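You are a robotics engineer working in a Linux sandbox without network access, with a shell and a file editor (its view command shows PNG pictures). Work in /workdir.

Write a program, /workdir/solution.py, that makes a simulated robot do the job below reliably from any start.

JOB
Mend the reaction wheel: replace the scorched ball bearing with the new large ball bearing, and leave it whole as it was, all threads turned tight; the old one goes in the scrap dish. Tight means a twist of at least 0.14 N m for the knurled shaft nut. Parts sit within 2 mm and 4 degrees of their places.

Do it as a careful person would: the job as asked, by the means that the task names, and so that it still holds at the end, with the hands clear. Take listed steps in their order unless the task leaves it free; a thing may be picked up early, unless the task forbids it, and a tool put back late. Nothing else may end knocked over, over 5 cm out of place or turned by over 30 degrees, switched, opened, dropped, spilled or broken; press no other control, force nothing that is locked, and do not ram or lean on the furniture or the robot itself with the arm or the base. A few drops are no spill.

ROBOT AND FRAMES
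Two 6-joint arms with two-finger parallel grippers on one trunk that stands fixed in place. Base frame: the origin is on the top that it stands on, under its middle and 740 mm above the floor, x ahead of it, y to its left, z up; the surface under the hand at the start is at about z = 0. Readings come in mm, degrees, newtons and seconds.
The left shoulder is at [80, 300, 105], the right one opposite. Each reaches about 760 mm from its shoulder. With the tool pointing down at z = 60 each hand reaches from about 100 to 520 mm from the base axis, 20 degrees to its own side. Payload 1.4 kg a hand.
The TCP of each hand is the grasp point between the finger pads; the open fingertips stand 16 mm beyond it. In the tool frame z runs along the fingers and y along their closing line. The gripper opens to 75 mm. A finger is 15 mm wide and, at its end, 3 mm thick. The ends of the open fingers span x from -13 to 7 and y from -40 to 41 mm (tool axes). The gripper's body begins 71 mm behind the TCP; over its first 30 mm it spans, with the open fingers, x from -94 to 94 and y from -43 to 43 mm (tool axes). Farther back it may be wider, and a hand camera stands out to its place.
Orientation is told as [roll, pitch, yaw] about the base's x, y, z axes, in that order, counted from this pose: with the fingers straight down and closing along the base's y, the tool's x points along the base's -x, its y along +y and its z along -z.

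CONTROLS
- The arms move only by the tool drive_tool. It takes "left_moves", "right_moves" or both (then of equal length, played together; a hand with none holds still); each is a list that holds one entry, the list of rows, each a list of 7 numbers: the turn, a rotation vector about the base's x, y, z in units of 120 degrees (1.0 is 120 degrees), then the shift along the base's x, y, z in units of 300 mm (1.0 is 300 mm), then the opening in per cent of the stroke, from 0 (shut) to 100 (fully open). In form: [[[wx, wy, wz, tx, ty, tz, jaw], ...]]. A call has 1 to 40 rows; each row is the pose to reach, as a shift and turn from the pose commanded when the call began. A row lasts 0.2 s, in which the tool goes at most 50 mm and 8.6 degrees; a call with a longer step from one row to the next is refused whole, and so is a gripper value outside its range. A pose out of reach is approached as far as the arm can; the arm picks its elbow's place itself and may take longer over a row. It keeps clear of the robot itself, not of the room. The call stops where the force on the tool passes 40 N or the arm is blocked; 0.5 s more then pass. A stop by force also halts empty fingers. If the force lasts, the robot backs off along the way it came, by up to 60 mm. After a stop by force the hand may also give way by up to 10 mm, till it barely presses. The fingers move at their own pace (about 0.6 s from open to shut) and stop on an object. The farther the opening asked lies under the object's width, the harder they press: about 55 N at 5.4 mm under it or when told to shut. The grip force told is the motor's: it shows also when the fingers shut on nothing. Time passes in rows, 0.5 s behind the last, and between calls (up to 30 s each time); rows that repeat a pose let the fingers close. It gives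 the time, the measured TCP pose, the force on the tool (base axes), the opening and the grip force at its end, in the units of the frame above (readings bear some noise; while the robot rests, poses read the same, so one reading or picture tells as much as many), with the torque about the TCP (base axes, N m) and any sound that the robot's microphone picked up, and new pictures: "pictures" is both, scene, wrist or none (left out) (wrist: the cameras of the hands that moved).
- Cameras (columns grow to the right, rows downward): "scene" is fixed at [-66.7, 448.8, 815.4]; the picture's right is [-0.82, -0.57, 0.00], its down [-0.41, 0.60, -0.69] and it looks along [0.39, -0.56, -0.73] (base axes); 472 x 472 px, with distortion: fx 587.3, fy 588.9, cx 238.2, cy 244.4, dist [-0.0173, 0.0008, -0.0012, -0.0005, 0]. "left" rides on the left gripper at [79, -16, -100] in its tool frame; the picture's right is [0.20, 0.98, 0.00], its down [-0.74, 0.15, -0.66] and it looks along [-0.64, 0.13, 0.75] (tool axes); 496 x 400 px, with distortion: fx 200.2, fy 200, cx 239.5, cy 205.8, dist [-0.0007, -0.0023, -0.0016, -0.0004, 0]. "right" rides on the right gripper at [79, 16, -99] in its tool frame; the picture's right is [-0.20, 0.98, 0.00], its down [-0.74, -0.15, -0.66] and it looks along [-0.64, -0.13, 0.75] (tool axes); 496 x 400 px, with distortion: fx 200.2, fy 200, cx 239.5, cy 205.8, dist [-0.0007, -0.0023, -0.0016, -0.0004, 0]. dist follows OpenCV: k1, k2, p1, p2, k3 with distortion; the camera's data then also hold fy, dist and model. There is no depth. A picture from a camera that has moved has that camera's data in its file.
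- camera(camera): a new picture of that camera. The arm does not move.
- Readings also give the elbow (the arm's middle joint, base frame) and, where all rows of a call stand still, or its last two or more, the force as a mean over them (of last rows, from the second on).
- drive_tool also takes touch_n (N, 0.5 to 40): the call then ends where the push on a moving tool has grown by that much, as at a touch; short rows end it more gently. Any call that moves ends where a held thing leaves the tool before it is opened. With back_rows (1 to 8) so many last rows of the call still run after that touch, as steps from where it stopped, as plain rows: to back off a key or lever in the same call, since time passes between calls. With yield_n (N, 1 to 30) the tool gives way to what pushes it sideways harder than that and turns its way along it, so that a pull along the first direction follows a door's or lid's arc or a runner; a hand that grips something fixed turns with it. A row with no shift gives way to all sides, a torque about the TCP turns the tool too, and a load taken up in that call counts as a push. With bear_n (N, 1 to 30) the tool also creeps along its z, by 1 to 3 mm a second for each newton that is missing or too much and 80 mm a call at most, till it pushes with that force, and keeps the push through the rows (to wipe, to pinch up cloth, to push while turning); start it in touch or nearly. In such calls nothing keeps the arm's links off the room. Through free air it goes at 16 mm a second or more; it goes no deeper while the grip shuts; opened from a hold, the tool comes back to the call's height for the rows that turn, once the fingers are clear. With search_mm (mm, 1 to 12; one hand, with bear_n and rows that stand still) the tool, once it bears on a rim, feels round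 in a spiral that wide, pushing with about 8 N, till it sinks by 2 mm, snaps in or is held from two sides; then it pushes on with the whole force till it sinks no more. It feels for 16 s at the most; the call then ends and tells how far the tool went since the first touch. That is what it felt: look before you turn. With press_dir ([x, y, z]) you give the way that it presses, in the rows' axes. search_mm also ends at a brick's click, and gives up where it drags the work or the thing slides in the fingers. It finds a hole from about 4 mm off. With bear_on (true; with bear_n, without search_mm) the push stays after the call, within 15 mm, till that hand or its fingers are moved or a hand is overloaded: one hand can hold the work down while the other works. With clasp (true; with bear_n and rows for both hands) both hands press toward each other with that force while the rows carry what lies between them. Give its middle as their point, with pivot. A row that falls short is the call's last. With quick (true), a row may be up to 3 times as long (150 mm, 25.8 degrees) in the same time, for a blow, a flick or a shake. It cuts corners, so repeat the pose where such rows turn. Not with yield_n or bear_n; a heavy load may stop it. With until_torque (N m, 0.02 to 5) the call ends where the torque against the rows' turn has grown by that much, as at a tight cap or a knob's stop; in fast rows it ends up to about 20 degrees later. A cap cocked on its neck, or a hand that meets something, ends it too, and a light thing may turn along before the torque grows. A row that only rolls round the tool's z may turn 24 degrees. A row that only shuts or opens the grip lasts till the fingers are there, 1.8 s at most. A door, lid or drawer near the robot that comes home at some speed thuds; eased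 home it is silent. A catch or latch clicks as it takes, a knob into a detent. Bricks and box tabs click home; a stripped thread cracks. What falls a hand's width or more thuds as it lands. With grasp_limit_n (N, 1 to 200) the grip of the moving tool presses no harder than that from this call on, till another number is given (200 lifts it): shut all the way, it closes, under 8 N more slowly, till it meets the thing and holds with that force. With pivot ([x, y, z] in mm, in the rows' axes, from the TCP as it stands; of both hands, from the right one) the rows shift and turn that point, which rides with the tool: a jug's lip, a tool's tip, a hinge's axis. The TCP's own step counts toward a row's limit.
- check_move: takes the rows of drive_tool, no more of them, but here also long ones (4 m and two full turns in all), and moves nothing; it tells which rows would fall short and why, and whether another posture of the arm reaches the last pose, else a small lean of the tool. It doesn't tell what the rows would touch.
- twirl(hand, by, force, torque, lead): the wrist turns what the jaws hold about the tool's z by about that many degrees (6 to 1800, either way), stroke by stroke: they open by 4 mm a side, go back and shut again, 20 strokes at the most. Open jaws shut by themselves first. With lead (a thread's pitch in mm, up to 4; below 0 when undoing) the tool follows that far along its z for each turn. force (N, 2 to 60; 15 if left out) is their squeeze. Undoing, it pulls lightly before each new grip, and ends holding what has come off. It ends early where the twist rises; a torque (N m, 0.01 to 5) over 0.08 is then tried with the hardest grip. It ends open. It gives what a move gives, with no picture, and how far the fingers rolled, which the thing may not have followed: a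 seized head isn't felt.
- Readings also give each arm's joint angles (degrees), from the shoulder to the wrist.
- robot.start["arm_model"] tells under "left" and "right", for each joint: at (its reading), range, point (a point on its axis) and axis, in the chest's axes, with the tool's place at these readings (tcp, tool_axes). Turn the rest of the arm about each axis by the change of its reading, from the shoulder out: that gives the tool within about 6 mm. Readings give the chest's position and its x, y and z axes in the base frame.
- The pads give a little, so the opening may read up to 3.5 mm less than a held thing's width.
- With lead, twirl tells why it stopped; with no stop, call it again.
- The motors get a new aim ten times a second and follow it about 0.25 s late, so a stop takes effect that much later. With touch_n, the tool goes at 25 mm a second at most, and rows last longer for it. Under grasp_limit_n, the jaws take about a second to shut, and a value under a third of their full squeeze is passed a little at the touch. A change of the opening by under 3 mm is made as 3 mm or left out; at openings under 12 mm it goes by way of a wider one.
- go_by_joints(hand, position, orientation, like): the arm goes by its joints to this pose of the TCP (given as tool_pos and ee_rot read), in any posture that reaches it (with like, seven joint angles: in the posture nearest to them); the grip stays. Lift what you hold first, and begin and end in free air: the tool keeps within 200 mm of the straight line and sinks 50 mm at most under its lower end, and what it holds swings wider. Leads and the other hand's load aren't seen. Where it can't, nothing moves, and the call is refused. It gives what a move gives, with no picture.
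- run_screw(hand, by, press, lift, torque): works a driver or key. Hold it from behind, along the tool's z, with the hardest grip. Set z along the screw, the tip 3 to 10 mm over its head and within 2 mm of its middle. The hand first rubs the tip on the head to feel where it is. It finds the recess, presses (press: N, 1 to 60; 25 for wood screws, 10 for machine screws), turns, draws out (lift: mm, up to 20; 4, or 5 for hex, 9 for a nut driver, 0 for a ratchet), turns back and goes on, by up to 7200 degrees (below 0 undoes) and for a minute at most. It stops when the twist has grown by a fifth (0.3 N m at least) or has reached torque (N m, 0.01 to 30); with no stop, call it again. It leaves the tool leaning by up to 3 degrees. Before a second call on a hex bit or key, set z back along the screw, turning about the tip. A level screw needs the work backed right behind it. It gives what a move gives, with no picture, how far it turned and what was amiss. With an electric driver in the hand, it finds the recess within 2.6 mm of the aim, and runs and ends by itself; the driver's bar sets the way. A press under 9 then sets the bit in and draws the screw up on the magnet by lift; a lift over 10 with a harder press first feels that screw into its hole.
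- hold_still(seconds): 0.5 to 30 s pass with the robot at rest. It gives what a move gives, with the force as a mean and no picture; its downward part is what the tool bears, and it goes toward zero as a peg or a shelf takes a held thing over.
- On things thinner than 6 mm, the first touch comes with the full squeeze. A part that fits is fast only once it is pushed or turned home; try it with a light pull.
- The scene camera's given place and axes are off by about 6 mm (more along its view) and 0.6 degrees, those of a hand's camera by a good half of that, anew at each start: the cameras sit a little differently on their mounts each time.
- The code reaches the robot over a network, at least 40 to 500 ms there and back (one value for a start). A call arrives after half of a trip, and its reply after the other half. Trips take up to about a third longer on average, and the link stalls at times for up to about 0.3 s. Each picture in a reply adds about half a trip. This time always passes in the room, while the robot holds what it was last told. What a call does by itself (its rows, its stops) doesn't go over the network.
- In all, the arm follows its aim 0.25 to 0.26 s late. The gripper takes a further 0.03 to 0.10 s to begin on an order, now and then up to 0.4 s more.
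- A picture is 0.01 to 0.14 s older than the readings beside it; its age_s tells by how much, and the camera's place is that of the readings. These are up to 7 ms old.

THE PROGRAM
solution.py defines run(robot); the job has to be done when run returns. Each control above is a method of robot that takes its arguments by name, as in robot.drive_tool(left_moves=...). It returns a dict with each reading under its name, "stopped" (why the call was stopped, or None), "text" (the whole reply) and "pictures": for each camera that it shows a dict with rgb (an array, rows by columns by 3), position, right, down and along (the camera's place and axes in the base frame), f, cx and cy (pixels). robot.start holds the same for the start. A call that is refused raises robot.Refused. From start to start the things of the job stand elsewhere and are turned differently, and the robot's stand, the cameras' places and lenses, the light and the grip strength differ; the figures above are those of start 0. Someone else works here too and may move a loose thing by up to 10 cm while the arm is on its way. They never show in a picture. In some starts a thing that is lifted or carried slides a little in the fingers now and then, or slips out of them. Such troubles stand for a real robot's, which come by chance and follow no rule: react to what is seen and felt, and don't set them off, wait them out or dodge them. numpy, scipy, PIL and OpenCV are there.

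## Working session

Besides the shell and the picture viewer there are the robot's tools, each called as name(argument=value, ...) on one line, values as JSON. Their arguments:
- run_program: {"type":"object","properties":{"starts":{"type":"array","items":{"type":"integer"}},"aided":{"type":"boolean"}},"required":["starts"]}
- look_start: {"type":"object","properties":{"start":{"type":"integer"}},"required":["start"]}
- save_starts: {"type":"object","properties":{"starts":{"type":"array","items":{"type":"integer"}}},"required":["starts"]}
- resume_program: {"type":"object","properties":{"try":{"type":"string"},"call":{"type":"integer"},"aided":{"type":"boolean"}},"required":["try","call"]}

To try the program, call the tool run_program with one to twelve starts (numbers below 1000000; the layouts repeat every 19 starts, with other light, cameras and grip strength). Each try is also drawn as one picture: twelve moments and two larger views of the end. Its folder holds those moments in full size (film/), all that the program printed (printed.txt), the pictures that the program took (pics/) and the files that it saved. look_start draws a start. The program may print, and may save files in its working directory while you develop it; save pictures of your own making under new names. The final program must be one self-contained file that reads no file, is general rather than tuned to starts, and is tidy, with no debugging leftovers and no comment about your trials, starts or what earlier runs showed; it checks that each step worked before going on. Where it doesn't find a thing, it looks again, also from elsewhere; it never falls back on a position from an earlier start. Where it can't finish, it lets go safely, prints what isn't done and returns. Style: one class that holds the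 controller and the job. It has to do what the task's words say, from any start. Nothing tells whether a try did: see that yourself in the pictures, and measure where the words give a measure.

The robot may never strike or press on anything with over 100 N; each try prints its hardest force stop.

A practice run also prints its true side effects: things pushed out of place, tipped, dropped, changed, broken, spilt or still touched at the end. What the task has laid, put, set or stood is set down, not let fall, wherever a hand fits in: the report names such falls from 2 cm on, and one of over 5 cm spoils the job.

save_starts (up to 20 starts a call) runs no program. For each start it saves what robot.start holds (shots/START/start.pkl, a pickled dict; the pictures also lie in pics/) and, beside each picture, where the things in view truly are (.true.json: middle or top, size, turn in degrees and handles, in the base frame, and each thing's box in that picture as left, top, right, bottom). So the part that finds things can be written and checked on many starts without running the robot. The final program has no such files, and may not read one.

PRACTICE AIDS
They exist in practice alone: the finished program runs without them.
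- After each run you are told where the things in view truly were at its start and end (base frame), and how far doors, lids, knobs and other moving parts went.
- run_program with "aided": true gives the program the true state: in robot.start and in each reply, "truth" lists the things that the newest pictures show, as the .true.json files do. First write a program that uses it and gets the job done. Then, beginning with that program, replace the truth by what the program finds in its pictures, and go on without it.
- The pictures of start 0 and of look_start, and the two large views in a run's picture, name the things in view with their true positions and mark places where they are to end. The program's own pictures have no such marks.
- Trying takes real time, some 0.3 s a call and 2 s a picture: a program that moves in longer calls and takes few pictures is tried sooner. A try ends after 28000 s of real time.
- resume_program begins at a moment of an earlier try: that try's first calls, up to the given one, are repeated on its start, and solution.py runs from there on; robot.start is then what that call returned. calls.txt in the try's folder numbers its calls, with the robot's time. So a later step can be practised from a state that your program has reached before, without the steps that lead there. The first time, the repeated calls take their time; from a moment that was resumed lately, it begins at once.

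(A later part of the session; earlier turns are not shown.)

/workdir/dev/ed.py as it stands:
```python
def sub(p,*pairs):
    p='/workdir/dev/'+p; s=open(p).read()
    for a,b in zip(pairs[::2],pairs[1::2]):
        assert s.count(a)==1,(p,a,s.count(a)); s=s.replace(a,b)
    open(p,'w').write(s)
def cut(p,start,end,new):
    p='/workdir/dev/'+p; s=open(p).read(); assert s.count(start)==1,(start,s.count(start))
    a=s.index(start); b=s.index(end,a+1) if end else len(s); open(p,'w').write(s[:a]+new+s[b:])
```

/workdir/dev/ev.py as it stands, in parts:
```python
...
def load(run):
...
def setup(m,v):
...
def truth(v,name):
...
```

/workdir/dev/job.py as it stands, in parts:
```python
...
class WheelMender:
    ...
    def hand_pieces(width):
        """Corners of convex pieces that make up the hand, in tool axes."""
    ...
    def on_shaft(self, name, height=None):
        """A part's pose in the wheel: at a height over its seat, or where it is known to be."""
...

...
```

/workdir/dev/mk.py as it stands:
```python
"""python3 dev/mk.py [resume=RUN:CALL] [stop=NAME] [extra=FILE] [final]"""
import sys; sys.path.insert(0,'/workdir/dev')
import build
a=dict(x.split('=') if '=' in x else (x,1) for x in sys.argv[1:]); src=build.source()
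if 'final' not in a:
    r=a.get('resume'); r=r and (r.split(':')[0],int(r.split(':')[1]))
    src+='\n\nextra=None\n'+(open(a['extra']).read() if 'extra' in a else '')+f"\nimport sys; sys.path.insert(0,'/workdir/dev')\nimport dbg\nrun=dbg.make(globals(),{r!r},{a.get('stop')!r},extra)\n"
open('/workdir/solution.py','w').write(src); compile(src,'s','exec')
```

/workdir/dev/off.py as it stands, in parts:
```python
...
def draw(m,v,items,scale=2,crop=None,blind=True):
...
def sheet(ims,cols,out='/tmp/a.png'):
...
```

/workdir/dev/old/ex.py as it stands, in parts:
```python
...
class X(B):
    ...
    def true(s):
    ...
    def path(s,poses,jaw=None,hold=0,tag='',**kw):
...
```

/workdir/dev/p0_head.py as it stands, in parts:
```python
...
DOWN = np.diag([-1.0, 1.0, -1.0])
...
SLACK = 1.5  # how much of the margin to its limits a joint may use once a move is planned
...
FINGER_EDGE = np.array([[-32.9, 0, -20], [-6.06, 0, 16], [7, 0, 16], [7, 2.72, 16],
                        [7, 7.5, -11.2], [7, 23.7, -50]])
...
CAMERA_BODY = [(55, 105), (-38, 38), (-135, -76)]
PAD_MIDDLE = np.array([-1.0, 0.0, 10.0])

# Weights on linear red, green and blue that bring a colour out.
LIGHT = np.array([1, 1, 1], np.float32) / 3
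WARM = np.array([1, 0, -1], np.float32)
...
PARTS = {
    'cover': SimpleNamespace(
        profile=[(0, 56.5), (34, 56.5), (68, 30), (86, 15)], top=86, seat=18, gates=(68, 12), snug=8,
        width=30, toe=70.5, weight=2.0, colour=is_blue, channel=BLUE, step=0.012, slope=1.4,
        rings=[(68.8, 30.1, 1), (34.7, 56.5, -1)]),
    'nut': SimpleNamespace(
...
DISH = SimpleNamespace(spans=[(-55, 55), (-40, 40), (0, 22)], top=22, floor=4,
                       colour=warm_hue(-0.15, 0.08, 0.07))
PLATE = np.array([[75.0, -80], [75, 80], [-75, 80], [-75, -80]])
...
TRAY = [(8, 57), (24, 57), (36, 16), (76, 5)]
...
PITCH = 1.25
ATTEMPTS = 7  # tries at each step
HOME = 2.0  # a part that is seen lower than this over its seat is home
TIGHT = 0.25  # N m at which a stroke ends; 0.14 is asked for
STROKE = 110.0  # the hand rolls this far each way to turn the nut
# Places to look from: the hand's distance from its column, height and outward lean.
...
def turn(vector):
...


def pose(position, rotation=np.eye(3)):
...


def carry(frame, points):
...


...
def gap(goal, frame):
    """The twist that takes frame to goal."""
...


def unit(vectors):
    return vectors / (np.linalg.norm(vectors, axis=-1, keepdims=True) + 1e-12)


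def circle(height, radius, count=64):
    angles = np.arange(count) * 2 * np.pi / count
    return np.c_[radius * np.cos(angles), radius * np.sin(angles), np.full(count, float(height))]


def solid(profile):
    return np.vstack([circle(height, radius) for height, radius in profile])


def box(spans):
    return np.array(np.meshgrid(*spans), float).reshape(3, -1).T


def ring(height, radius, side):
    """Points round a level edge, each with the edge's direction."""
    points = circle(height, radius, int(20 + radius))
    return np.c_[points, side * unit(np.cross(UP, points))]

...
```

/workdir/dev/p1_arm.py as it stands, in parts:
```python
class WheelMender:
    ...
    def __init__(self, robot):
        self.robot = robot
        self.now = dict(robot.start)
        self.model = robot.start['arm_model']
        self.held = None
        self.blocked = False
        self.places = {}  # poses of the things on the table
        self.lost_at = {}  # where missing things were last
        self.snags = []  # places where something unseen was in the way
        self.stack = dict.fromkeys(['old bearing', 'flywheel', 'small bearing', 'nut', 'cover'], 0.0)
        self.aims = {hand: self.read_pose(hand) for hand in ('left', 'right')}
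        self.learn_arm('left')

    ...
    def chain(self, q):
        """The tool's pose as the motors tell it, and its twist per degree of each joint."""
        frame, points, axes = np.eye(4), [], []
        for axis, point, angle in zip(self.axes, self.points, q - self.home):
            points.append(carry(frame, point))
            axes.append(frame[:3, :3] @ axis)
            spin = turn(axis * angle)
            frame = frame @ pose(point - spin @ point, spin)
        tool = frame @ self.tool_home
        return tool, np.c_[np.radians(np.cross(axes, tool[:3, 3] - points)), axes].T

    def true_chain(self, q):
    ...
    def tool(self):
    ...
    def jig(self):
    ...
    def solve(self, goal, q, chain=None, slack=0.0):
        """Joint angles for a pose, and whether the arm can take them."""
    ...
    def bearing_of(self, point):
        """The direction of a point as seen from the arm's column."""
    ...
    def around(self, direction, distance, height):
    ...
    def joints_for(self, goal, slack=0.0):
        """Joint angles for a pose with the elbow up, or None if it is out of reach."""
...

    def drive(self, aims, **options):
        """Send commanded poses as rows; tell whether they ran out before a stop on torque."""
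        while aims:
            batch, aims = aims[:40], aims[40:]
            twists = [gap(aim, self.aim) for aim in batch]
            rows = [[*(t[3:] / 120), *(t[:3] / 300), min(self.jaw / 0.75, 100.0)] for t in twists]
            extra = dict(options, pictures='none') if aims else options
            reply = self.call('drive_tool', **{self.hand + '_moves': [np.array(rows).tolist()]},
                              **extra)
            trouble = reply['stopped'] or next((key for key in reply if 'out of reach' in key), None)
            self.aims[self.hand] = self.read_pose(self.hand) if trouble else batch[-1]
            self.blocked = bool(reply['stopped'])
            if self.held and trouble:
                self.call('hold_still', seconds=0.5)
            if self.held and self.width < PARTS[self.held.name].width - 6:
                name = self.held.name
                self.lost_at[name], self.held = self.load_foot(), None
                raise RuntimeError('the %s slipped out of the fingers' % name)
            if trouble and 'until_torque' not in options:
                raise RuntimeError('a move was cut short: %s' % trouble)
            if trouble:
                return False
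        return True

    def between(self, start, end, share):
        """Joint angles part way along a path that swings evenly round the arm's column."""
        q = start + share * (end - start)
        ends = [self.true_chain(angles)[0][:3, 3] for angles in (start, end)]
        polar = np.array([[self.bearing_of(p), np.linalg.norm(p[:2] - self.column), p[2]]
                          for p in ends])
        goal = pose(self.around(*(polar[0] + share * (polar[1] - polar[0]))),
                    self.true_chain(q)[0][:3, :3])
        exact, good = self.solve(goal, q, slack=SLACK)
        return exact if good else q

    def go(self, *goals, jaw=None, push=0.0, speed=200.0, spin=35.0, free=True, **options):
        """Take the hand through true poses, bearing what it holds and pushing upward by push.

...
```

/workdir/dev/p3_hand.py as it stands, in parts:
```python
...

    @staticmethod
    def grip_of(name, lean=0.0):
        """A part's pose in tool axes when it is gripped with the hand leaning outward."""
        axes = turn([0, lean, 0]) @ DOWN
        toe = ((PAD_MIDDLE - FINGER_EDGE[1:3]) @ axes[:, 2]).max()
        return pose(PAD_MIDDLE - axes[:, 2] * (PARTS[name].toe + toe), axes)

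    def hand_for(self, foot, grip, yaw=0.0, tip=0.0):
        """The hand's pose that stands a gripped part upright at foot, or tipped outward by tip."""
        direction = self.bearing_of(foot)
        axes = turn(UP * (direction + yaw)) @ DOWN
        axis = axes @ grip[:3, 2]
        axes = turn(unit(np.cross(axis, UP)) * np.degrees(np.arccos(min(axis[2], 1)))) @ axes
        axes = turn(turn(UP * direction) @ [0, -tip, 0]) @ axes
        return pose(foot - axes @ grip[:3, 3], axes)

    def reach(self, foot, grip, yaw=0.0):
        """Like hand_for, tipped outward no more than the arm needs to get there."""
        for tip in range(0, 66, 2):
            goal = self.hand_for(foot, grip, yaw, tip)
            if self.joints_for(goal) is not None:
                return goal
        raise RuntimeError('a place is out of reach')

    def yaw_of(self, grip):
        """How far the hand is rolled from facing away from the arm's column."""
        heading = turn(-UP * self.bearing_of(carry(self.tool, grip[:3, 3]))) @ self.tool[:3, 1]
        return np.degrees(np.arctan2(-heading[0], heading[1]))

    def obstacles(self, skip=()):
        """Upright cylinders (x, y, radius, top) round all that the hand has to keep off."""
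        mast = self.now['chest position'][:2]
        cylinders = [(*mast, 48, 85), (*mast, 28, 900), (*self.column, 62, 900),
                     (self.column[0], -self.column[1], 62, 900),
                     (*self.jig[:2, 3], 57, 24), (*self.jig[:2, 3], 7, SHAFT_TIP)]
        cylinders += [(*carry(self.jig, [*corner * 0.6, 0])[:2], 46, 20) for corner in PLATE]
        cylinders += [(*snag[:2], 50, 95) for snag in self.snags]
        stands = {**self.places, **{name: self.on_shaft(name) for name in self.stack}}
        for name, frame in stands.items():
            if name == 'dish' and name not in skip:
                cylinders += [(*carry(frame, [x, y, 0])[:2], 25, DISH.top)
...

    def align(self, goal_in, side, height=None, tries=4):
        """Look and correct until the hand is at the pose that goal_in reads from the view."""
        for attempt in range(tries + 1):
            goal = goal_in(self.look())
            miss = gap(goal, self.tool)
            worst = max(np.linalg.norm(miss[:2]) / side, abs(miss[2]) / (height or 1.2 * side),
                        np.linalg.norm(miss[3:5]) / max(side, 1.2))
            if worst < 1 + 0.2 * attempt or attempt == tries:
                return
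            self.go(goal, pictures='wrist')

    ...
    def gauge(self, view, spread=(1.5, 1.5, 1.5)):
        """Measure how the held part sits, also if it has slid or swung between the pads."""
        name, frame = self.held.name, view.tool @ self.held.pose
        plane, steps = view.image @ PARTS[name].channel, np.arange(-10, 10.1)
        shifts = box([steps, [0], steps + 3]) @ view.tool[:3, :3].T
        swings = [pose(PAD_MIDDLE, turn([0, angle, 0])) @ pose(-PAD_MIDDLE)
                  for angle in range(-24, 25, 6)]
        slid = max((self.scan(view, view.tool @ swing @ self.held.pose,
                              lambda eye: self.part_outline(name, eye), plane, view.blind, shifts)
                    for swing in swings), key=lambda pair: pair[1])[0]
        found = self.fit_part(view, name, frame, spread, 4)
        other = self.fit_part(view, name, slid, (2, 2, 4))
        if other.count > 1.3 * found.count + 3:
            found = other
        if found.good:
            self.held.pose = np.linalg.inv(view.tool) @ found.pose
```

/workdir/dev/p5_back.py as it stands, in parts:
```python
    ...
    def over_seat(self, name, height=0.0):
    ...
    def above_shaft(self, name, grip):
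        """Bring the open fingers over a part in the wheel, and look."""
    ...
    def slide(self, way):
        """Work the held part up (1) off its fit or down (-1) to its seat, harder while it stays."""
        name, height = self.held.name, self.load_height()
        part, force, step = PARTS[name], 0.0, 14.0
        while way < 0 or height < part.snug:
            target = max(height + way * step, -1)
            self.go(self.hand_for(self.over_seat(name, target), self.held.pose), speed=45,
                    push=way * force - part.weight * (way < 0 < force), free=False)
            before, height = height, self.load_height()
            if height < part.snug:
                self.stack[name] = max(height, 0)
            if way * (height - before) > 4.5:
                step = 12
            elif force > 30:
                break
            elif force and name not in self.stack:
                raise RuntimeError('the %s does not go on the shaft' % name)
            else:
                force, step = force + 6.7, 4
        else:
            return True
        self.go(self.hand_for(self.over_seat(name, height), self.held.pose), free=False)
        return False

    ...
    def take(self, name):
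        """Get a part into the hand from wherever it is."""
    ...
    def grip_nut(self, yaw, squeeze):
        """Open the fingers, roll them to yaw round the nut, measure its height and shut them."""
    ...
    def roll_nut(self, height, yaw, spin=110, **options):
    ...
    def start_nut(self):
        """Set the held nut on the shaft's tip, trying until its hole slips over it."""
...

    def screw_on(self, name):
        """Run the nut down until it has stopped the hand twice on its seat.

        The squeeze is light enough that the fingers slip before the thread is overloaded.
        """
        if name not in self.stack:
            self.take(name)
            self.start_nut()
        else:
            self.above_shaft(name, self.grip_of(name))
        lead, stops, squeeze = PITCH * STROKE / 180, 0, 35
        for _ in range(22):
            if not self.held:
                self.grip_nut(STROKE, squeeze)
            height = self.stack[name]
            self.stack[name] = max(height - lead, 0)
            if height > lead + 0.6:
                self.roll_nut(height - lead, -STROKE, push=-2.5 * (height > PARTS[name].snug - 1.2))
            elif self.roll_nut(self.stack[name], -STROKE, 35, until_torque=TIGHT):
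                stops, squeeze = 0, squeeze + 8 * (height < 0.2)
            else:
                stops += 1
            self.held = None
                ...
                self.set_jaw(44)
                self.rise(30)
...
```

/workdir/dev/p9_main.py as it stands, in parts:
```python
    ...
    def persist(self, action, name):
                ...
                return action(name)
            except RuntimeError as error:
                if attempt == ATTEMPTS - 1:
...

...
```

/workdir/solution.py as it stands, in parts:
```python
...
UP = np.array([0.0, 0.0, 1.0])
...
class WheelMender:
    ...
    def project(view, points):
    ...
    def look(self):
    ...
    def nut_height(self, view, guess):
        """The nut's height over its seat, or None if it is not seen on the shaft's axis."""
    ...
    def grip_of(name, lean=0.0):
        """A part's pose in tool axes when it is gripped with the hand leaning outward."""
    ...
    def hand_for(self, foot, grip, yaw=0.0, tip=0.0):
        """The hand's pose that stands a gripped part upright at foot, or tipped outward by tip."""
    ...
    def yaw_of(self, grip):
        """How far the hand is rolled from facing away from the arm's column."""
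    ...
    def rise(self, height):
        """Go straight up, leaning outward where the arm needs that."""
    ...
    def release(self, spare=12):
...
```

```bash
cd /workdir/runs; ls 019_start10 | head -50; cat 019_start10/printed.txt | head -30; tail -5 019_start10/calls.txt | cut -c1-300
```

```text
calls.txt
ck_0.pkl
ck_117.pkl
ck_137.pkl
ck_138.pkl
ck_18.pkl
ck_192.pkl
ck_195.pkl
ck_209.pkl
ck_21.pkl
ck_23.pkl
ck_230.pkl
ck_6.pkl
ck_63.pkl
ck_77.pkl
ck_92.pkl
film
film.png
joints.txt
log.txt
pics
printed.txt
solution.py
views.pkl
Trying again, as the cover slipped out of the fingers.
== recover: checkpoint 18 t=46 bias 
   TRUTH large bal [-76 -144] z0 tilt0 | wheel cov [20 158] z0 tilt0 | scrap dis [22 -208] z0 tilt0 | flywheel [0 0] z27 tilt0 | small bal [0 0] z54 tilt0 | knurled s [0 0] z65 tilt0
Trying again, as the nut slipped out of the fingers.
== recover: checkpoint 192 t=494 bia
   TRUTH large bal [0 0] z26 tilt0 | wheel cov [20 158] z0 tilt0 | scrap dis [22 -208] z0 tilt0 | flywheel [0 0] z27 tilt0 | small bal [0 0] z54 tilt0 | knurled s [0 0] z65 tilt0 | scorched  [25 -210] z4 tilt0
The wheel is mended.
   TRUTH large bal [0 0] z26 tilt0 | wheel cov [0 0] z18 tilt0 | scrap dis [22 -208] z0 tilt0 | flywheel [0 0] z27 tilt0 | small bal [0 0] z54 tilt0 | knurled s [0 0] z65 tilt0 | scorched  [25 -210] z4 tilt0
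226 560.7 s drive_tool
227 562.0 s drive_tool
228 563.3 s drive_tool
229 564.9 s drive_tool
230 566.4 s drive_tool
```

```bash
cd /workdir/runs; grep -n "Trying" 019_start6/log.txt; awk '/== fit the flywheel/{p=1} /== tighten/{p=0} p' 019_start6/log.txt | grep -v "reg True\|  fit" | cut -c1-220 | head -50
```

```text
38:Trying again, as the cover slipped out of the fingers.
219:Trying again, as the new bearing slipped out of the fingers.
317:Trying again, as a move was cut short: stopped in row 2 (left hand): the force on the tool passed its limit at 40 N (the readings are from after the stop); the commanded pose is now the measured one.
== fit the flywheel: checkpoint 139 t=261 bias [-0.09 0.23 -0.04 0.09 -0.07 -0.07] lag [0.41 0.64 0.53 0.39 0.49 0.48] err [0.9 -0.2 0.3 1.1 0.9 3.0] jig [261.9 76.9 -0.3] {'dish': '[50 -292]', 'cover': '[103 167]', 'nut
   TRUTH large bal [0 0] z26 tilt180 | wheel cov [104 162] z0 tilt0 | scrap dis [50 -290] z0 tilt0 | flywheel [-1 308] z0 tilt0 | small bal [-1 308] z27 tilt0 | knurled s [-117 18] z0 tilt0 | scorched  [49 -290] z4 tilt0
 140 t266 go [-1.8 308.0 77.0] miss [2.0 -0.5 0.1 0.0 -0.6 -0.1] F [0.1 0.3 1.4] Tz 0.00 w 62.7 
     reg False 
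 141 t268 go [0.6 308.1 31.9] miss [0.2 0.8 -0.6 0.1 0.2 -0.1] F [-0.2 -0.2 0.1] Tz -0.02 w 62.7 
     reg False 
 142 jaw 0 -> 41.4 51.9 moved [0.3 0.1 -0.1 0.0 -0.1 0.0]
 143 t271 go [0.4 307.5 50.4] miss [0.3 -0.5 -0.0 0.1 0.1 0.2] F [-0.1 -1.0 -5.1] Tz 0.02 w 41.4 
     reg False 
 144 t276 go [-0.7 0.9 114.0] miss [1.5 1.4 2.3 0.3 -0.3 -0.4] F [1.3 -1.8 -3.2] Tz 0.00 w 41.4 
 145 t277 go [-0.7 0.8 111.4] miss [0.4 -0.2 0.7 -0.1 -0.1 0.1] F [-0.4 1.5 -4.8] Tz 0.01 w 41.4 
 146 t278 go [-0.8 0.8 96.9] miss [-0.5 -0.2 -0.6 -0.0 0.1 0.1] F [-1.1 -0.1 -2.9] Tz -0.02 w 41.4 {'push': -0.0}
 147 t280 go [-0.8 0.8 85.5] miss [-0.9 0.3 -0.1 -0.0 0.1 0.1] F [0.0 -0.5 -3.3] Tz 0.02 w 41.4 {'push': -0.0}
 148 t281 go [-0.8 0.8 73.6] miss [-1.3 1.0 -2.2 0.1 0.2 0.1] F [0.2 0.6 -3.6] Tz -0.01 w 41.4 {'push': -0.0}
 149 t282 go [-0.8 0.8 63.8] miss [-0.3 0.1 0.2 -0.2 -0.1 0.0] F [-0.1 -0.4 -2.2] Tz -0.01 w 41.4 {'push': -0.0}
 150 t283 go [-0.8 0.8 57.7] miss [-0.4 0.2 -2.0 -0.1 0.0 0.0] F [0.3 -0.2 1.3] Tz 0.00 w 41.4 {'push': -0.0}
 151 t284 go [-0.8 0.8 57.7] miss [-0.5 0.3 -1.2 -0.1 0.0 0.0] F [-0.2 0.7 10.0] Tz 0.00 w 41.4 {'push': -10.4}
 152 t285 go [-0.8 0.8 57.7] miss [-0.6 0.3 -0.9 0.0 0.1 0.1] F [-0.3 0.0 12.3] Tz 0.01 w 41.4 {'push': -17.1}
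 153 t286 go [-0.8 0.8 57.7] miss [-0.5 0.3 -0.2 0.1 0.2 0.1] F [-0.5 -1.3 17.3] Tz -0.03 w 41.4 {'push': -23.8}
 154 t287 go [-0.8 0.8 57.7] miss [-0.3 0.0 0.7 0.1 0.2 0.1] F [-1.7 -1.0 25.5] Tz 0.04 w 41.4 {'push': -30.5}
   !! 155 stopped in row 2 (left hand): the force on the tool passed its limit at 40 N (the readings are from after the stop); the commanded pose is now the measured one ['stops so far: 1, the hardest at 40 N', 'stopped 
   !! 156 None ['stops so far: 1, the hardest at 40 N']
Trying again, as a move was cut short: stopped in row 2 (left hand): the force on the tool passed its limit at 40 N (the readings are from after the stop); the commanded pose is now the measured one.
== recover: checkpoint 156 t=290 bias [-0.06 0.24 -0.36 0.14 0.10 -0.31] lag [0.36 0.63 0.42 0.38 0.26 0.33] err [0.9 -0.2 0.3 1.1 0.9 3.0] jig [262.0 77.0 -0.3] {'dish': '[50 -292]', 'cover': '[103 167]', 'nut': '[-116 
   TRUTH large bal [0 0] z26 tilt179 | wheel cov [104 162] z0 tilt0 | scrap dis [50 -290] z0 tilt0 | flywheel [0 0] z26 tilt1 | small bal [0 0] z54 tilt1 | knurled s [-117 18] z0 tilt0 | scorched  [49 -290] z4 tilt0
   !! 157 None ['stops so far: 1, the hardest at 40 N']
 157 jaw 57 -> 57.3 0.1 moved [-0.1 0.2 0.0 0.1 0.1 -0.1]
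   !! 158 None ['stops so far: 1, the hardest at 40 N']
 158 t293 go [-0.7 1.2 140.0] miss [0.6 -0.5 12.0 -1.5 -1.4 0.0] F [-1.0 1.0 -1.3] Tz 0.03 w 57.3 
   !! 159 None ['stops so far: 1, the hardest at 40 N']
 159 t294 go [-1.4 1.5 155.1] miss [-0.1 -0.8 3.6 -0.6 -0.3 0.4] F [2.2 -2.1 0.5] Tz -0.01 w 57.3 
     shaft height flywheel 0.13
== recovered: checkpoint 159 t=294 bias [-0.06 0.06 -0.53 0.20 0.06 -0.10] lag [0.36 0.74 0.32 0.34 0.25 0.45] err [0.9 -0.2 0.2 1.1 0.9 3.1] jig [261.9 76.9 -0.3] {'dish': '[50 -292]', 'cover': '[103 167]', 'nut': '[-11
   TRUTH large bal [0 0] z26 tilt179 | wheel cov [104 162] z0 tilt0 | scrap dis [50 -290] z0 tilt0 | flywheel [0 0] z26 tilt1 | small bal [0 0] z54 tilt1 | knurled s [-117 18] z0 tilt0 | scorched  [49 -290] z4 tilt0
   !! 160 None ['stops so far: 1, the hardest at 40 N']
 160 t295 go [-0.7 0.7 101.0] miss [0.9 -0.7 1.7 -0.2 -0.0 -0.1] F [0.6 0.2 0.5] Tz 0.00 w 60.2 
   !! 161 None ['stops so far: 1, the hardest at 40 N']
 161 t297 go [-0.7 0.7 57.1] miss [-0.6 0.2 1.6 -0.1 -0.1 0.1] F [-0.7 -0.1 0.9] Tz 0.02 w 60.2 
   !! 162 None ['stops so far: 1, the hardest at 40 N']
 162 t298 go [-0.7 0.7 57.1] miss [-0.1 -0.7 1.5 -0.2 -0.2 0.2] F [2.6 -2.5 0.7] Tz -0.02 w 60.2 
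   !! 163 None ['stops so far: 1, the hardest at 40 N']
 163 t299 go [-0.7 0.7 57.1] miss [0.3 -1.0 1.0 -0.2 -0.3 -0.0] F [1.3 -0.7 -1.1] Tz -0.01 w 60.2 
   !! 164 None ['stops so far: 1, the hardest at 40 N']
 164 jaw 0 -> 41.3 52.1 moved [-0.4 -0.1 0.1 -0.0 -0.0 -0.1]
   !! 165 None ['stops so far: 1, the hardest at 40 N']
 165 t301 go [-1.1 1.9 54.9] miss [-0.1 0.1 -1.0 -0.0 -0.0 0.0] F [1.1 -0.1 0.5] Tz -0.05 w 41.3 {'push': -0.0}
   !! 166 None ['stops so far: 1, the hardest at 40 N']
 166 t303 go [-1.1 1.9 54.9] miss [-0.2 0.5 0.3 -0.0 0.0 0.0] F [-0.4 -0.2 7.8] Tz -0.01 w 41.3 {'push': -10.4}
   !! 167 None ['stops so far: 1, the hardest at 40 N']
 167 t304 go [-1.1 1.9 54.9] miss [-0.1 0.4 0.6 0.3 0.3 0.0] F [0.4 -0.7 12.3] Tz -0.01 w 41.3 {'push': -17.1}
```

```bash
cd /workdir; python3 - <<'E'
import pickle
d=pickle.load(open('runs/018_start3/ck_156.pkl','rb'))
for k,v in d['true'].items():
    if k in('knurled shaft nut','flywheel','wheel cover','small ball bearing'): print(k,v)
E
for r in runs/01[789]_*; do grep -h -A1 "^== recover:" $r/log.txt | grep TRUTH >/dev/null && grep -n "Trying" $r/log.txt | sed "s|^|$r |" | cut -c1-120; done
```

```text
wheel cover {'name': 'wheel cover', 'centre': [274.0, 248.0, 43.0], 'size': [113.0, 113.0, 86.0], 'yaw': -58.0, 'tilt': 0, 'foot_top_z': [0.0, 86.0]}
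flywheel {'name': 'flywheel', 'centre': [270.0, 80.0, 41.0], 'size': [94.0, 94.0, 29.0], 'yaw': -90.0, 'tilt': 0, 'foot_top_z': [27.0, 56.0]}
small ball bearing {'name': 'small ball bearing', 'centre': [270.0, 80.0, 59.0], 'size': [28.0, 28.0, 10.0], 'yaw': -90.0, 'tilt': 0, 'foot_top_z': [54.0, 64.0]}
knurled shaft nut {'name': 'knurled shaft nut', 'centre': [48.0, 124.0, 14.0], 'size': [28.0, 28.0, 14.0], 'yaw': -36.0, 'tilt': 164, 'foot_top_z': [3.0, 26.0]}
runs/019_start10 43:Trying again, as the cover slipped out of the fingers.
runs/019_start10 389:Trying again, as the nut slipped out of the fingers.
runs/019_start13 366:Trying again, as the nut slipped out of the fingers.
runs/019_start14 34:Trying again, as the cover slipped out of the fingers.
runs/019_start16 375:Trying again, as the nut slipped out of the fingers.
runs/019_start17 109:Trying again, as the nut slipped out of the fingers.
runs/019_start17 468:Trying again, as the nut does not get tight.
runs/019_start17 665:Trying again, as a call was refused: 203 is not a number from 1 to 200.
runs/019_start17 868:Trying again, as a call was refused: 203 is not a number from 1 to 200.
runs/019_start17 1068:Trying again, as a call was refused: 203 is not a number from 1 to 200.
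runs/019_start17 1250:Trying again, as a call was refused: 203 is not a number from 1 to 200.
runs/019_start17 1426:Trying again, as a call was refused: 203 is not a number from 1 to 200.
runs/019_start18 42:Trying again, as the cover slipped out of the fingers.
runs/019_start6 38:Trying again, as the cover slipped out of the fingers.
runs/019_start6 219:Trying again, as the new bearing slipped out of the fingers.
runs/019_start6 317:Trying again, as a move was cut short: stopped in row 2 (left hand): the force on the tool passed it
runs/019_start9 224:Trying again, as the flywheel slipped out of the fingers.grep: runs/017_start0/log.txt: No such file or directory
grep: runs/017_start18/log.txt: No such file or directory
grep: runs/017_start4/log.txt: No such file or directory
grep: runs/018_start1/log.txt: No such file or directory
grep: runs/018_start11/log.txt: No such file or directory
grep: runs/018_start18/log.txt: No such file or directory
grep: runs/018_start3/log.txt: No such file or directory
grep: runs/018_start8/log.txt: No such file or directory
```

```bash
cd /workdir/dev; python3 - <<'E'
from ed import *
sub('p0_head.py',"TIGHT = 0.25  # N m at which a stroke ends; 0.14 is asked for\n",
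"TIGHT = 0.2  # N m at which a stroke ends; 0.14 is asked for\nNUT_SQUEEZE = 42  # holds that twist, but lets the fingers slip before the thread is overloaded\n")
sub('p1_arm.py','''    def drive(self, aims, **options):
        """Send commanded poses as rows; tell whether they ran out before a stop on torque."""
''','''    def drive(self, aims, may_stop=False, **options):
        """Send commanded poses as rows; tell whether they all ran without a stop."""
''',"if trouble and 'until_torque' not in options:","if trouble and not may_stop:")
cut('p1_arm.py','    def between(','    def go(','''    def between(self, start, end, share):
        """Joint angles part way along a straight path that bends only to pass the arm's column."""
        q = start + share * (end - start)
        ends = np.array([self.true_chain(angles)[0][:3, 3] for angles in (start, end)])
        point = ends[0] + share * (ends[1] - ends[0])
        least = min(*np.linalg.norm(ends[:, :2] - self.column, axis=1), 200)
        distance = max(np.linalg.norm(point[:2] - self.column), least)
        goal = pose(self.around(self.bearing_of(point), distance, point[2]),
                    self.true_chain(q)[0][:3, :3])
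        exact, good = self.solve(goal, q, slack=SLACK)
        return exact if good else q

''')
sub('p5_back.py','''            self.go(self.hand_for(self.over_seat(name, target), self.held.pose), speed=45,
                    push=way * force - part.weight * (way < 0 < force), free=False)
''','''            goal = self.hand_for(self.over_seat(name, target), self.held.pose)
            unhindered = self.go(goal, push=way * force - part.weight * (way < 0 < force),
                                 speed=45, free=False, may_stop=force > 20)
''','''            elif force > 30:
''','''            elif force > 30 or not unhindered:
''')
cut('p5_back.py','    def screw_on(',None,'''    def meets_seat(self, angle):
        """Turn the nut on slowly by at most that angle; tell whether its seat stopped the hand."""
        yaw = max(self.yaw_of(self.held.pose) - angle, -STROKE)
        return not self.roll_nut(self.stack['nut'], yaw, min(angle / 2, 30), until_torque=TIGHT,
                                 may_stop=True)

    def screw_on(self, name):
        """Run the nut down until its seat has stopped the hand twice, and see it there."""
        if name not in self.stack:
            self.take(name)
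            self.start_nut()
        else:
            self.above_shaft(name, self.grip_of(name))
        lead = PITCH * STROKE / 180
        for _ in range(20):
            if not self.held:
                self.grip_nut(STROKE, NUT_SQUEEZE)
            height = max(self.stack[name], 0)
            self.stack[name] = max(height - lead, 0)
            if height > lead + 0.6:
                self.roll_nut(height - lead, -STROKE,
                              push=-2.5 * (height > PARTS[name].snug - 1.2))
            elif self.meets_seat(360 * height / PITCH + 110) and self.meets_seat(20):
                self.release(16)
                height = self.nut_height(self.look(), 0)
                if height is not None and height < 0.6:
                    self.rise(30)
                    return
            self.held = None
        raise RuntimeError('the nut does not get tight')
''')
E
sed -n '/def go/,/def set_jaw/p' p1_arm.py | head -5; python3 mk.py; grep -c . ../solution.py
```

```text
    def go(self, *goals, jaw=None, push=0.0, speed=200.0, spin=35.0, free=True, **options):
        """Take the hand through true poses, bearing what it holds and pushing upward by push.

        The command leads each joint by its friction and by what its spring gives under the load.
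        After a move through free air, what is still missing corrects that lead.
1219
```

```bash
cd /workdir/dev; python3 - <<'E'
from ed import *
sub('p0_head.py',"ATTEMPTS = 7  # tries at each step\n","ATTEMPTS = 7  # tries at each step\nSETBACKS = (RuntimeError, ValueError, cv2.error)\n")
s=open('p9_main.py').read().replace('except RuntimeError as','except SETBACKS as'); open('p9_main.py','w').write(s)
E
python3 mk.py final; tail -5 ../solution.py
```

```text
            print('The hand is not clear, as %s.' % error)


def run(robot):
    WheelMender(robot).work()
```

run_program(starts=[100,109])

```text
start 100: the program ran to its end; ended at 425 s after 200 calls; force stops 0; side effects: none; picture: runs/020_start100/film.png
truly, at the start (base frame, mm): large ball bearing middle [99.0, -89.0, 5.0], turned 141.0 degrees; wheel cover middle [270.0, 80.0, 61.0], turned -90.0 degrees; scrap dish inside top [320.0, -210.0, 4.0], turned -90.0 degrees; scrap dish middle [320.0, -210.0, 11.0], turned -90.0 degrees; leaflet middle [539.0, 74.0, 133.0], turned -80.0 degrees
truly, at the end (base frame, mm): wheel cover middle [270.0, 80.0, 61.0], turned -90.0 degrees; scorched ball bearing middle [324.0, -214.0, 9.0], turned -108.0 degrees; scrap dish inside top [320.0, -210.0, 4.0], turned -90.0 degrees; leaflet middle [539.0, 74.0, 133.0], turned -80.0 degrees; metal wrist band middle [197.0, -720.0, 30.0], turned -90.0 degrees; scrap dish middle [320.0, -210.0, 11.0], turned -90.0 degrees; wrist band tester test button middle [347.0, -835.0, 83.0], slid to -0.0 (shut 0.0, open 5.0); metal wrist band middle [197.0, -862.0, 30.0], turned -60.0 degrees
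truly, parts that move: wrist band tester test button slides from 0 (shut) to 5 (open) mm: -0 at the start, -0 to -0 on the way, -0 at the end
The wheel is mended.

start 109: the program ran to its end; ended at 432 s after 208 calls; force stops 0; side effects: none; picture: runs/020_start109/film.png
truly, at the start (base frame, mm): large ball bearing middle [86.0, 70.0, 5.0], turned 171.0 degrees; wheel cover middle [220.0, 130.0, 61.0], turned -90.0 degrees; scrap dish inside top [257.0, -41.0, 4.0], turned -104.0 degrees; leaflet middle [438.0, 131.0, 133.0], turned -93.0 degrees; scrap dish middle [257.0, -41.0, 11.0], turned -104.0 degrees
truly, at the end (base frame, mm): wheel cover middle [220.0, 130.0, 61.0], turned -94.0 degrees; scorched ball bearing middle [260.0, -42.0, 9.0], turned -104.0 degrees; scrap dish inside top [257.0, -41.0, 4.0], turned -104.0 degrees; leaflet middle [438.0, 131.0, 133.0], turned -93.0 degrees; scrap dish middle [257.0, -41.0, 11.0], turned -104.0 degrees; metal wrist band middle [147.0, -670.0, 30.0], turned -90.0 degrees; wrist band tester test button middle [297.0, -785.0, 83.0], slid to -0.0 (shut 0.0, open 5.0); metal wrist band middle [147.0, -812.0, 30.0], turned -60.0 degrees
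truly, parts that move: wrist band tester test button slides from 0 (shut) to 5 (open) mm: -0 at the start, -0 to -0 on the way, -0 at the end
The wheel is mended.
```

```bash
cd /workdir/dev; cp ../solution.py final_020.py; mkdir -p bak4; cp p[0-9]_*.py bak4/
cat > /tmp/t1.py <<'E'
import sys; sys.path.insert(0,'/workdir/dev')
from ev import *
ims=[]
for run,ns in(('018_start3',None),('019_start17',None),('019_start10',None),('019_start5',None)):
    m,vs=load(run); c=0
    for v in vs:
        setup(m,v); t=v.true.get('knurled shaft nut')
        if not t or v.held or t['foot_top_z'][0]>5: continue
        p=truth(v,'nut'); d=np.linalg.norm(p-v.eye); u=m.project(v,p)
        if d>260 or not(20<u[0]<476 and 20<u[1]<380) or v.blind[int(u[1]),int(u[0])]: continue
        if c>=5: break
        c+=1; print(run,v.n,t['tilt'],round(d))
        s=int(d/30+.5)
        ims.append(cv2.resize(draw(m,v,[],s,(p+UP*7,int(20*200/d*s*1.3)),False),(230,230)))
    ims+=[np.zeros((230,230,3),np.uint8)]*(5-c)
sheet(ims,5)
E
python3 /tmp/t1.py; sed -n 95,112p ../runs/019_start17/log.txt | cut -c1-250
```

```text
018_start3 147 0 172
018_start3 148 0 149
018_start3 149 0 147
018_start3 158 164 256
018_start3 159 164 250
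019_start17 63 180 252
019_start17 64 180 258
019_start17 65 180 227
019_start17 66 180 226
019_start17 67 180 226
019_start10 118 0 183
019_start10 139 0 171
019_start10 140 0 145
019_start5 140 0 175
019_start5 141 0 146
019_start5 142 0 147
019_start5 143 0 147
     nut height 5.86 guess 5.94
 47 jaw 0 -> 26.7 52.1 moved [-0.4 0.5 -0.1 -0.1 -0.1 -0.0]
 48 t129 go [0.1 -1.8 90.3] miss [1.3 -0.8 -0.3 0.1 0.0 0.5] F [2.7 0.4 1.7] Tz -0.08 w 26.6 
 49 t130 go [0.1 -1.8 92.3] miss [1.5 -0.9 1.8 -0.1 -0.3 0.3] F [-2.0 2.9 -6.7] Tz 0.04 w 26.6 {'push': 4}
 50 t131 go [0.1 -1.8 90.3] miss [1.1 -0.6 0.1 -0.1 -0.1 0.3] F [-1.6 2.7 -0.3] Tz 0.06 w 26.6 
 51 t135 go [0.9 0.4 90.6] miss [0.2 0.3 0.2 -0.1 -0.0 -0.1] F [0.4 -2.0 1.2] Tz 0.00 w 43.6 {'jaw': 44}
     reg True [0.25 0.06 0.05 -0.01 -0.07 0.01]
     nut height 6.52 guess 6.63
 52 jaw 0 -> 26.8 52.0 moved [-0.7 0.9 0.0 -0.1 -0.1 -0.3]
 53 t141 go [0.6 -1.0 91.3] miss [1.1 -0.7 -0.2 0.1 0.2 0.4] F [1.9 0.7 0.1] Tz -0.05 w 26.8 
 54 t142 go [0.6 -1.0 93.3] miss [-0.1 2.2 -3.9 0.7 0.2 0.3] F [-1.2 1.4 -2.6] Tz 0.02 w 26.8 {'push': 4}
 55 t143 go [0.6 -1.0 106.0] miss [0.7 -0.2 1.5 0.0 -0.2 0.2] F [-1.2 0.2 -1.1] Tz 0.01 w 26.8 
 56 t145 go [-1.1 -0.2 106.0] miss [0.1 -0.5 -0.2 -0.2 0.1 0.2] F [1.0 -0.5 -1.2] Tz 0.01 w 26.8 
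   !! 57 stopped in row 6 (left hand): the held thing left the tool; the commanded pose is now the measured one ['stopped in row 6 (left hand): the held thing left the tool; the commanded pose is now the measured one']
Trying again, as the nut slipped out of the fingers.
== recover: checkpoint 58 t=149 bias [0.09 -0.23 0.10 -0.10 0.09 -0.29] lag [0.45 0.62 0.65 0.29 0.32 0.47] err [-0.2 0.2 -1.2 -2.3 2.0 -0.7] jig [287.4 85.0 0.6] {'dish': '[28 -184]', 'new bearing': '[-144 -33]', 'cover': '[13 165]'}
   TRUTH large bal [-141 -32] z0 tilt0 | wheel cov [15 164] z0 tilt0 | scrap dis [28 -182] z0 tilt0 | flywheel [0 0] z27 tilt0 | small bal [0 0] z54 tilt0 | knurled s [-110 -115] z0 tilt180
 59 jaw 42 -> 42.0 0.1 moved [0.0 -0.0 0.0 -0.1 -0.0 -0.0]
```

View /tmp/a.png

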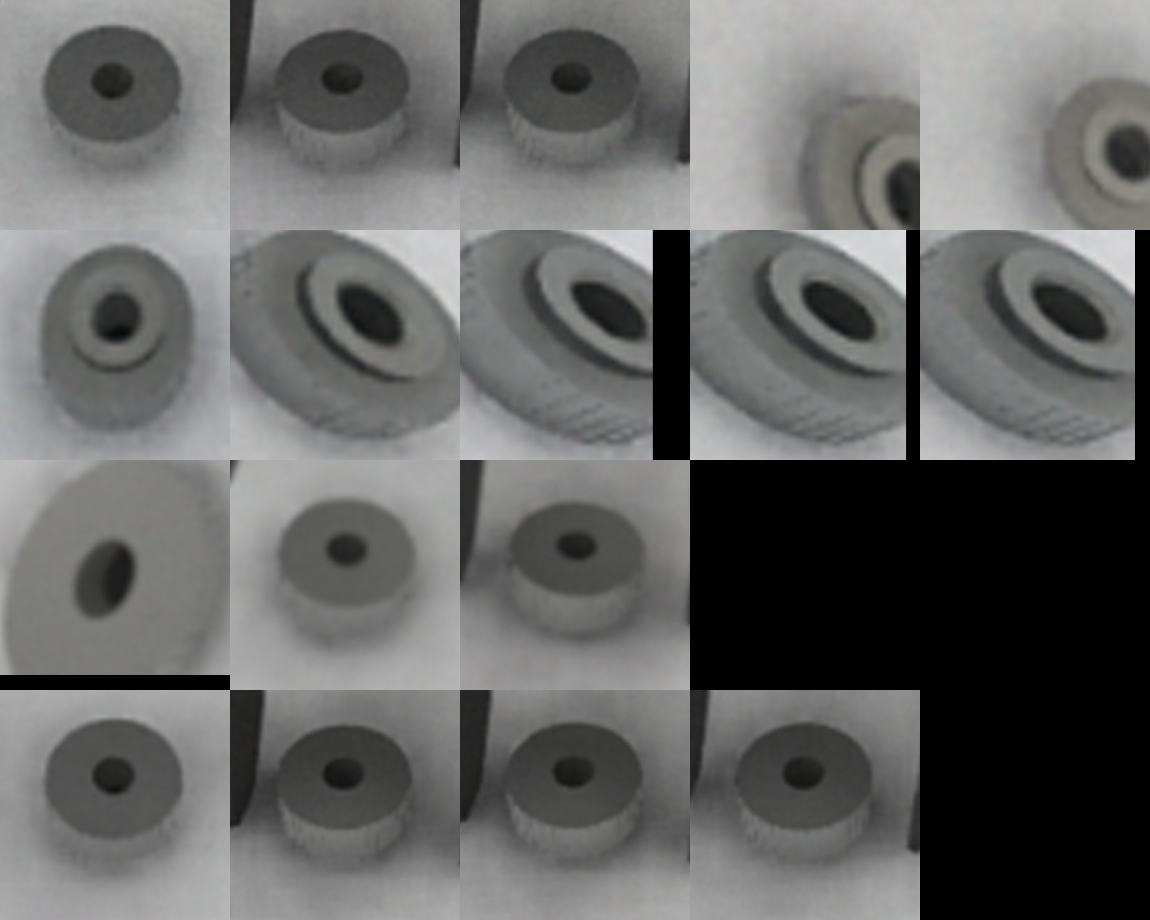

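```bash
cd /workdir/dev; python3 - <<'E'
from ed import *
sub('p0_head.py','''def unit(vectors):
    return vectors / (np.linalg.norm(vectors, axis=-1, keepdims=True) + 1e-12)
''','''def unit(vectors):
    return vectors / (np.linalg.norm(vectors, axis=-1, keepdims=True) + 1e-12)


def angle(first, second):
    return np.degrees(np.arctan2(np.linalg.norm(np.cross(first, second)), first @ second))


def tilt_to(start, end):
    """The least rotation that takes one direction to another."""
    return turn(unit(np.cross(start, end)) * angle(start, end))


def about(point, rotation):
    return pose(point - rotation @ point, rotation)


def leaning(lean):
    """The base's axes in tool axes while the hand leans outward, its camera's side down."""
    return turn([0, lean, 0]) @ DOWN
''',"PAD_MIDDLE = np.array([-1.0, 0.0, 10.0])\n","PAD_MIDDLE = np.array([-1.0, 0.0, 10.0])\nPICK_LEANS = range(-35, 36, 5)  # how far the hand may lean outward to pick a part up\nPUT_LEANS = (-8, 42)  # and to put it down\n")
sub('p1_arm.py','''        for axis, point, angle in zip(self.axes, self.points, q - self.home):''','''        for axis, point, change in zip(self.axes, self.points, q - self.home):''',
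'''            spin = turn(axis * angle)
            frame = frame @ pose(point - spin @ point, spin)
''','''            frame = frame @ about(point, turn(axis * change))
''',"        self.snags = []  # places where something unseen was in the way\n","        self.snags = []  # places where something unseen was in the way\n        self.wall = []  # cylinders that stand in for the leaflet\n")
cut('p3_hand.py','    @staticmethod\n    def grip_of','    def align(','''    @staticmethod
    def grip_of(name, lean=0.0):
        """An upright part's pose in tool axes when it is gripped with the hand leaning outward."""
        axes = leaning(lean)
        toe = ((PAD_MIDDLE - FINGER_EDGE[1:3]) @ axes[:, 2]).max()
        return pose(PAD_MIDDLE - axes[:, 2] * (PARTS[name].toe + toe), axes)

    @staticmethod
    def lean_in(grip):
        """The outward lean of the hand that stands a gripped part upright."""
        return np.degrees(np.arctan2(-grip[0, 2], -grip[2, 2]))

    def stance(self):
        """A grip whose foot is under the held part when that is as upright as it can be put."""
        part, grip = PARTS[self.held.name], self.held.pose
        lean = np.clip(self.lean_in(grip), *PUT_LEANS)
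        axes = turn([0, lean - self.lean_in(grip), 0]) @ grip[:3, :3]
        middle = carry(grip, UP * part.top / 2)
        points = np.vstack([carry(grip, solid(part.profile)), *self.hand_pieces(self.width)[1:]])
        return pose(middle + axes[:, 2] * ((points - middle) @ axes[:, 2]).min(), axes)

    def hand_for(self, foot, grip, yaw=0.0):
        """The hand's pose that stands a gripped part upright at foot."""
        axes = turn(UP * (self.bearing_of(foot) + yaw)) @ DOWN
        axes = tilt_to(axes @ grip[:3, 2], UP) @ axes
        return pose(foot - axes @ grip[:3, 3], axes)

    def eased(self, goal, pivot):
        """A pose of the hand, tipped outward about a point no more than the arm needs."""
        axis = -turn(UP * self.bearing_of(pivot))[:, 1]
        for tip in range(0, 66, 2):
            tipped = about(pivot, turn(axis * tip)) @ goal
            if self.joints_for(tipped) is not None:
                return tipped
        raise RuntimeError('a place is out of reach')

    def reach(self, foot, grip, yaw=0.0):
        return self.eased(self.hand_for(foot, grip, yaw), foot)

    def raised(self, goal, height):
        goal = pose(UP * height) @ goal
        return self.eased(goal, carry(goal, self.held.pose[:3, 3] if self.held else [0, 0, 0]))

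    def yaw_of(self, grip):
        """How far the hand is rolled from facing away from the arm's column."""
        heading = turn(-UP * self.bearing_of(carry(self.tool, grip[:3, 3]))) @ self.tool[:3, 1]
        return np.degrees(np.arctan2(-heading[0], heading[1]))

    def obstacles(self, skip=None):
        """Upright cylinders (x, y, radius, top) round all that the hand has to keep off."""
        mast = self.now['chest position'][:2]
        cylinders = [(*mast, 48, 85), (*mast, 28, 900), (*self.column, 62, 900),
                     (self.column[0], -self.column[1], 62, 900), *self.wall]
        cylinders += [(*self.jig[:2, 3], radius, height) for height, radius in TRAY]
        cylinders += [(*carry(self.jig, [*corner * 0.6, 0])[:2], 46, 12) for corner in PLATE]
        cylinders += [(*snag[:2], 50, 95) for snag in self.snags]
        stands = {**self.places, **{name: self.on_shaft(name) for name in self.stack}}
        stands.pop(skip, None)
        for name, frame in stands.items():
            if name == 'dish':
                cylinders += [(*carry(frame, [x, y, 0])[:2], 25, DISH.top)
                              for x in (-35, 0, 35) for y in (-20, 20)]
                continue
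            for height, radius in PARTS[name].profile:
                rim = carry(frame, circle(height, radius, 8))
                cylinders.append((*rim.mean(axis=0)[:2], radius, rim[:, 2].max()))
        return np.array(cylinders)

    def hand_points(self, width):
        """Points all over the hand and its load, in tool axes."""
        pieces = self.hand_pieces(width) + [box(CAMERA_BODY)]
        points = [(piece[:, None] + share * (piece - piece[:, None])).reshape(-1, 3)
                  for piece in pieces for share in (-0.25, -0.5)]
        if self.held:
            points.append(carry(self.held.pose, solid(PARTS[self.held.name].profile[:2])[::4]))
        return np.unique(np.vstack(points).round(1), axis=0)

    @staticmethod
    def clearances(goal, points, obstacles):
        """How far points in tool axes stay from each of the obstacles."""
        points = carry(goal, points)
        aside = np.linalg.norm(points[:, None, :2] - obstacles[:, :2], axis=2) - obstacles[:, 2]
        return np.maximum(aside, points[:, 2:] - obstacles[:, 3]).min(axis=0)

    def route(self, goal):
        """Poses up, across and down to a goal. A load is kept as low as is safe."""
        move, points = gap(goal, self.tool), self.hand_points(max(self.jaw, self.width))
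        if np.linalg.norm(move[:2]) < 12 and np.linalg.norm(move[3:]) < 15:
            return [goal]
        obstacles, options = self.obstacles(), []
        obstacles = obstacles[obstacles[:, 3] < 500]
        for level in (46 if self.held else 96) + np.arange(0, 73, 12):
            lifts = [level - carry(end, points)[:, 2].min() for end in (self.tool, goal)]
            start = self.raised(self.tool, lifts[0]) if lifts[0] > 3 else self.tool
            end = self.raised(goal, lifts[1]) if lifts[1] > 0 else goal
            ends = (self.solve(start, self.q)[0], self.joints_for(end, SLACK))
            room = min(self.clearances(self.true_chain(self.between(*ends, share))[0], points,
                                       obstacles).min() for share in np.linspace(0.08, 0.92, 12))
            options.append((room - level / 12,
                            [start] * int(lifts[0] > 3) + [end] + [goal] * int(lifts[1] > 0)))
            if room > 9:
                return options[-1][1]
        return max(options, key=lambda option: option[0])[1]

    def travel(self, foot, grip, yaw=0.0):
        self.go(*self.route(self.reach(foot, grip, yaw)), pictures='wrist')

    def rise(self, height):
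        """Go straight up, leaning outward where the arm needs that."""
        self.go(self.raised(self.tool, height), speed=100, free=False, pictures='wrist')

''')
sub('p3_hand.py','''        swings = [pose(PAD_MIDDLE, turn([0, angle, 0])) @ pose(-PAD_MIDDLE)
                  for angle in range(-24, 25, 6)]
''','''        swings = [about(PAD_MIDDLE, turn([0, swing, 0])) for swing in range(-24, 25, 6)]
''')
sub('p5_back.py','''    def meets_seat(self, angle):
        """Turn the nut on slowly by at most that angle; tell whether its seat stopped the hand."""
        yaw = max(self.yaw_of(self.held.pose) - angle, -STROKE)
        return not self.roll_nut(self.stack['nut'], yaw, min(angle / 2, 30), until_torque=TIGHT,
''','''    def meets_seat(self, swing):
        """Turn the nut on slowly by at most that angle; tell whether its seat stopped the hand."""
        yaw = max(self.yaw_of(self.held.pose) - swing, -STROKE)
        return not self.roll_nut(self.stack['nut'], yaw, min(swing / 2, 30), until_torque=TIGHT,
''')
E
grep -n "clearance(" p*.py
```

```text
p4_job.py:75:                  and self.clearance(stand, 75, obstacles) > 15]
p4_job.py:95:                    room = min(self.clearance(goal, width, obstacles) for goal in goals)
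p4_job.py:158:                    and self.clearance(goal, PARTS[name].width + 14, obstacles) > 8):
```

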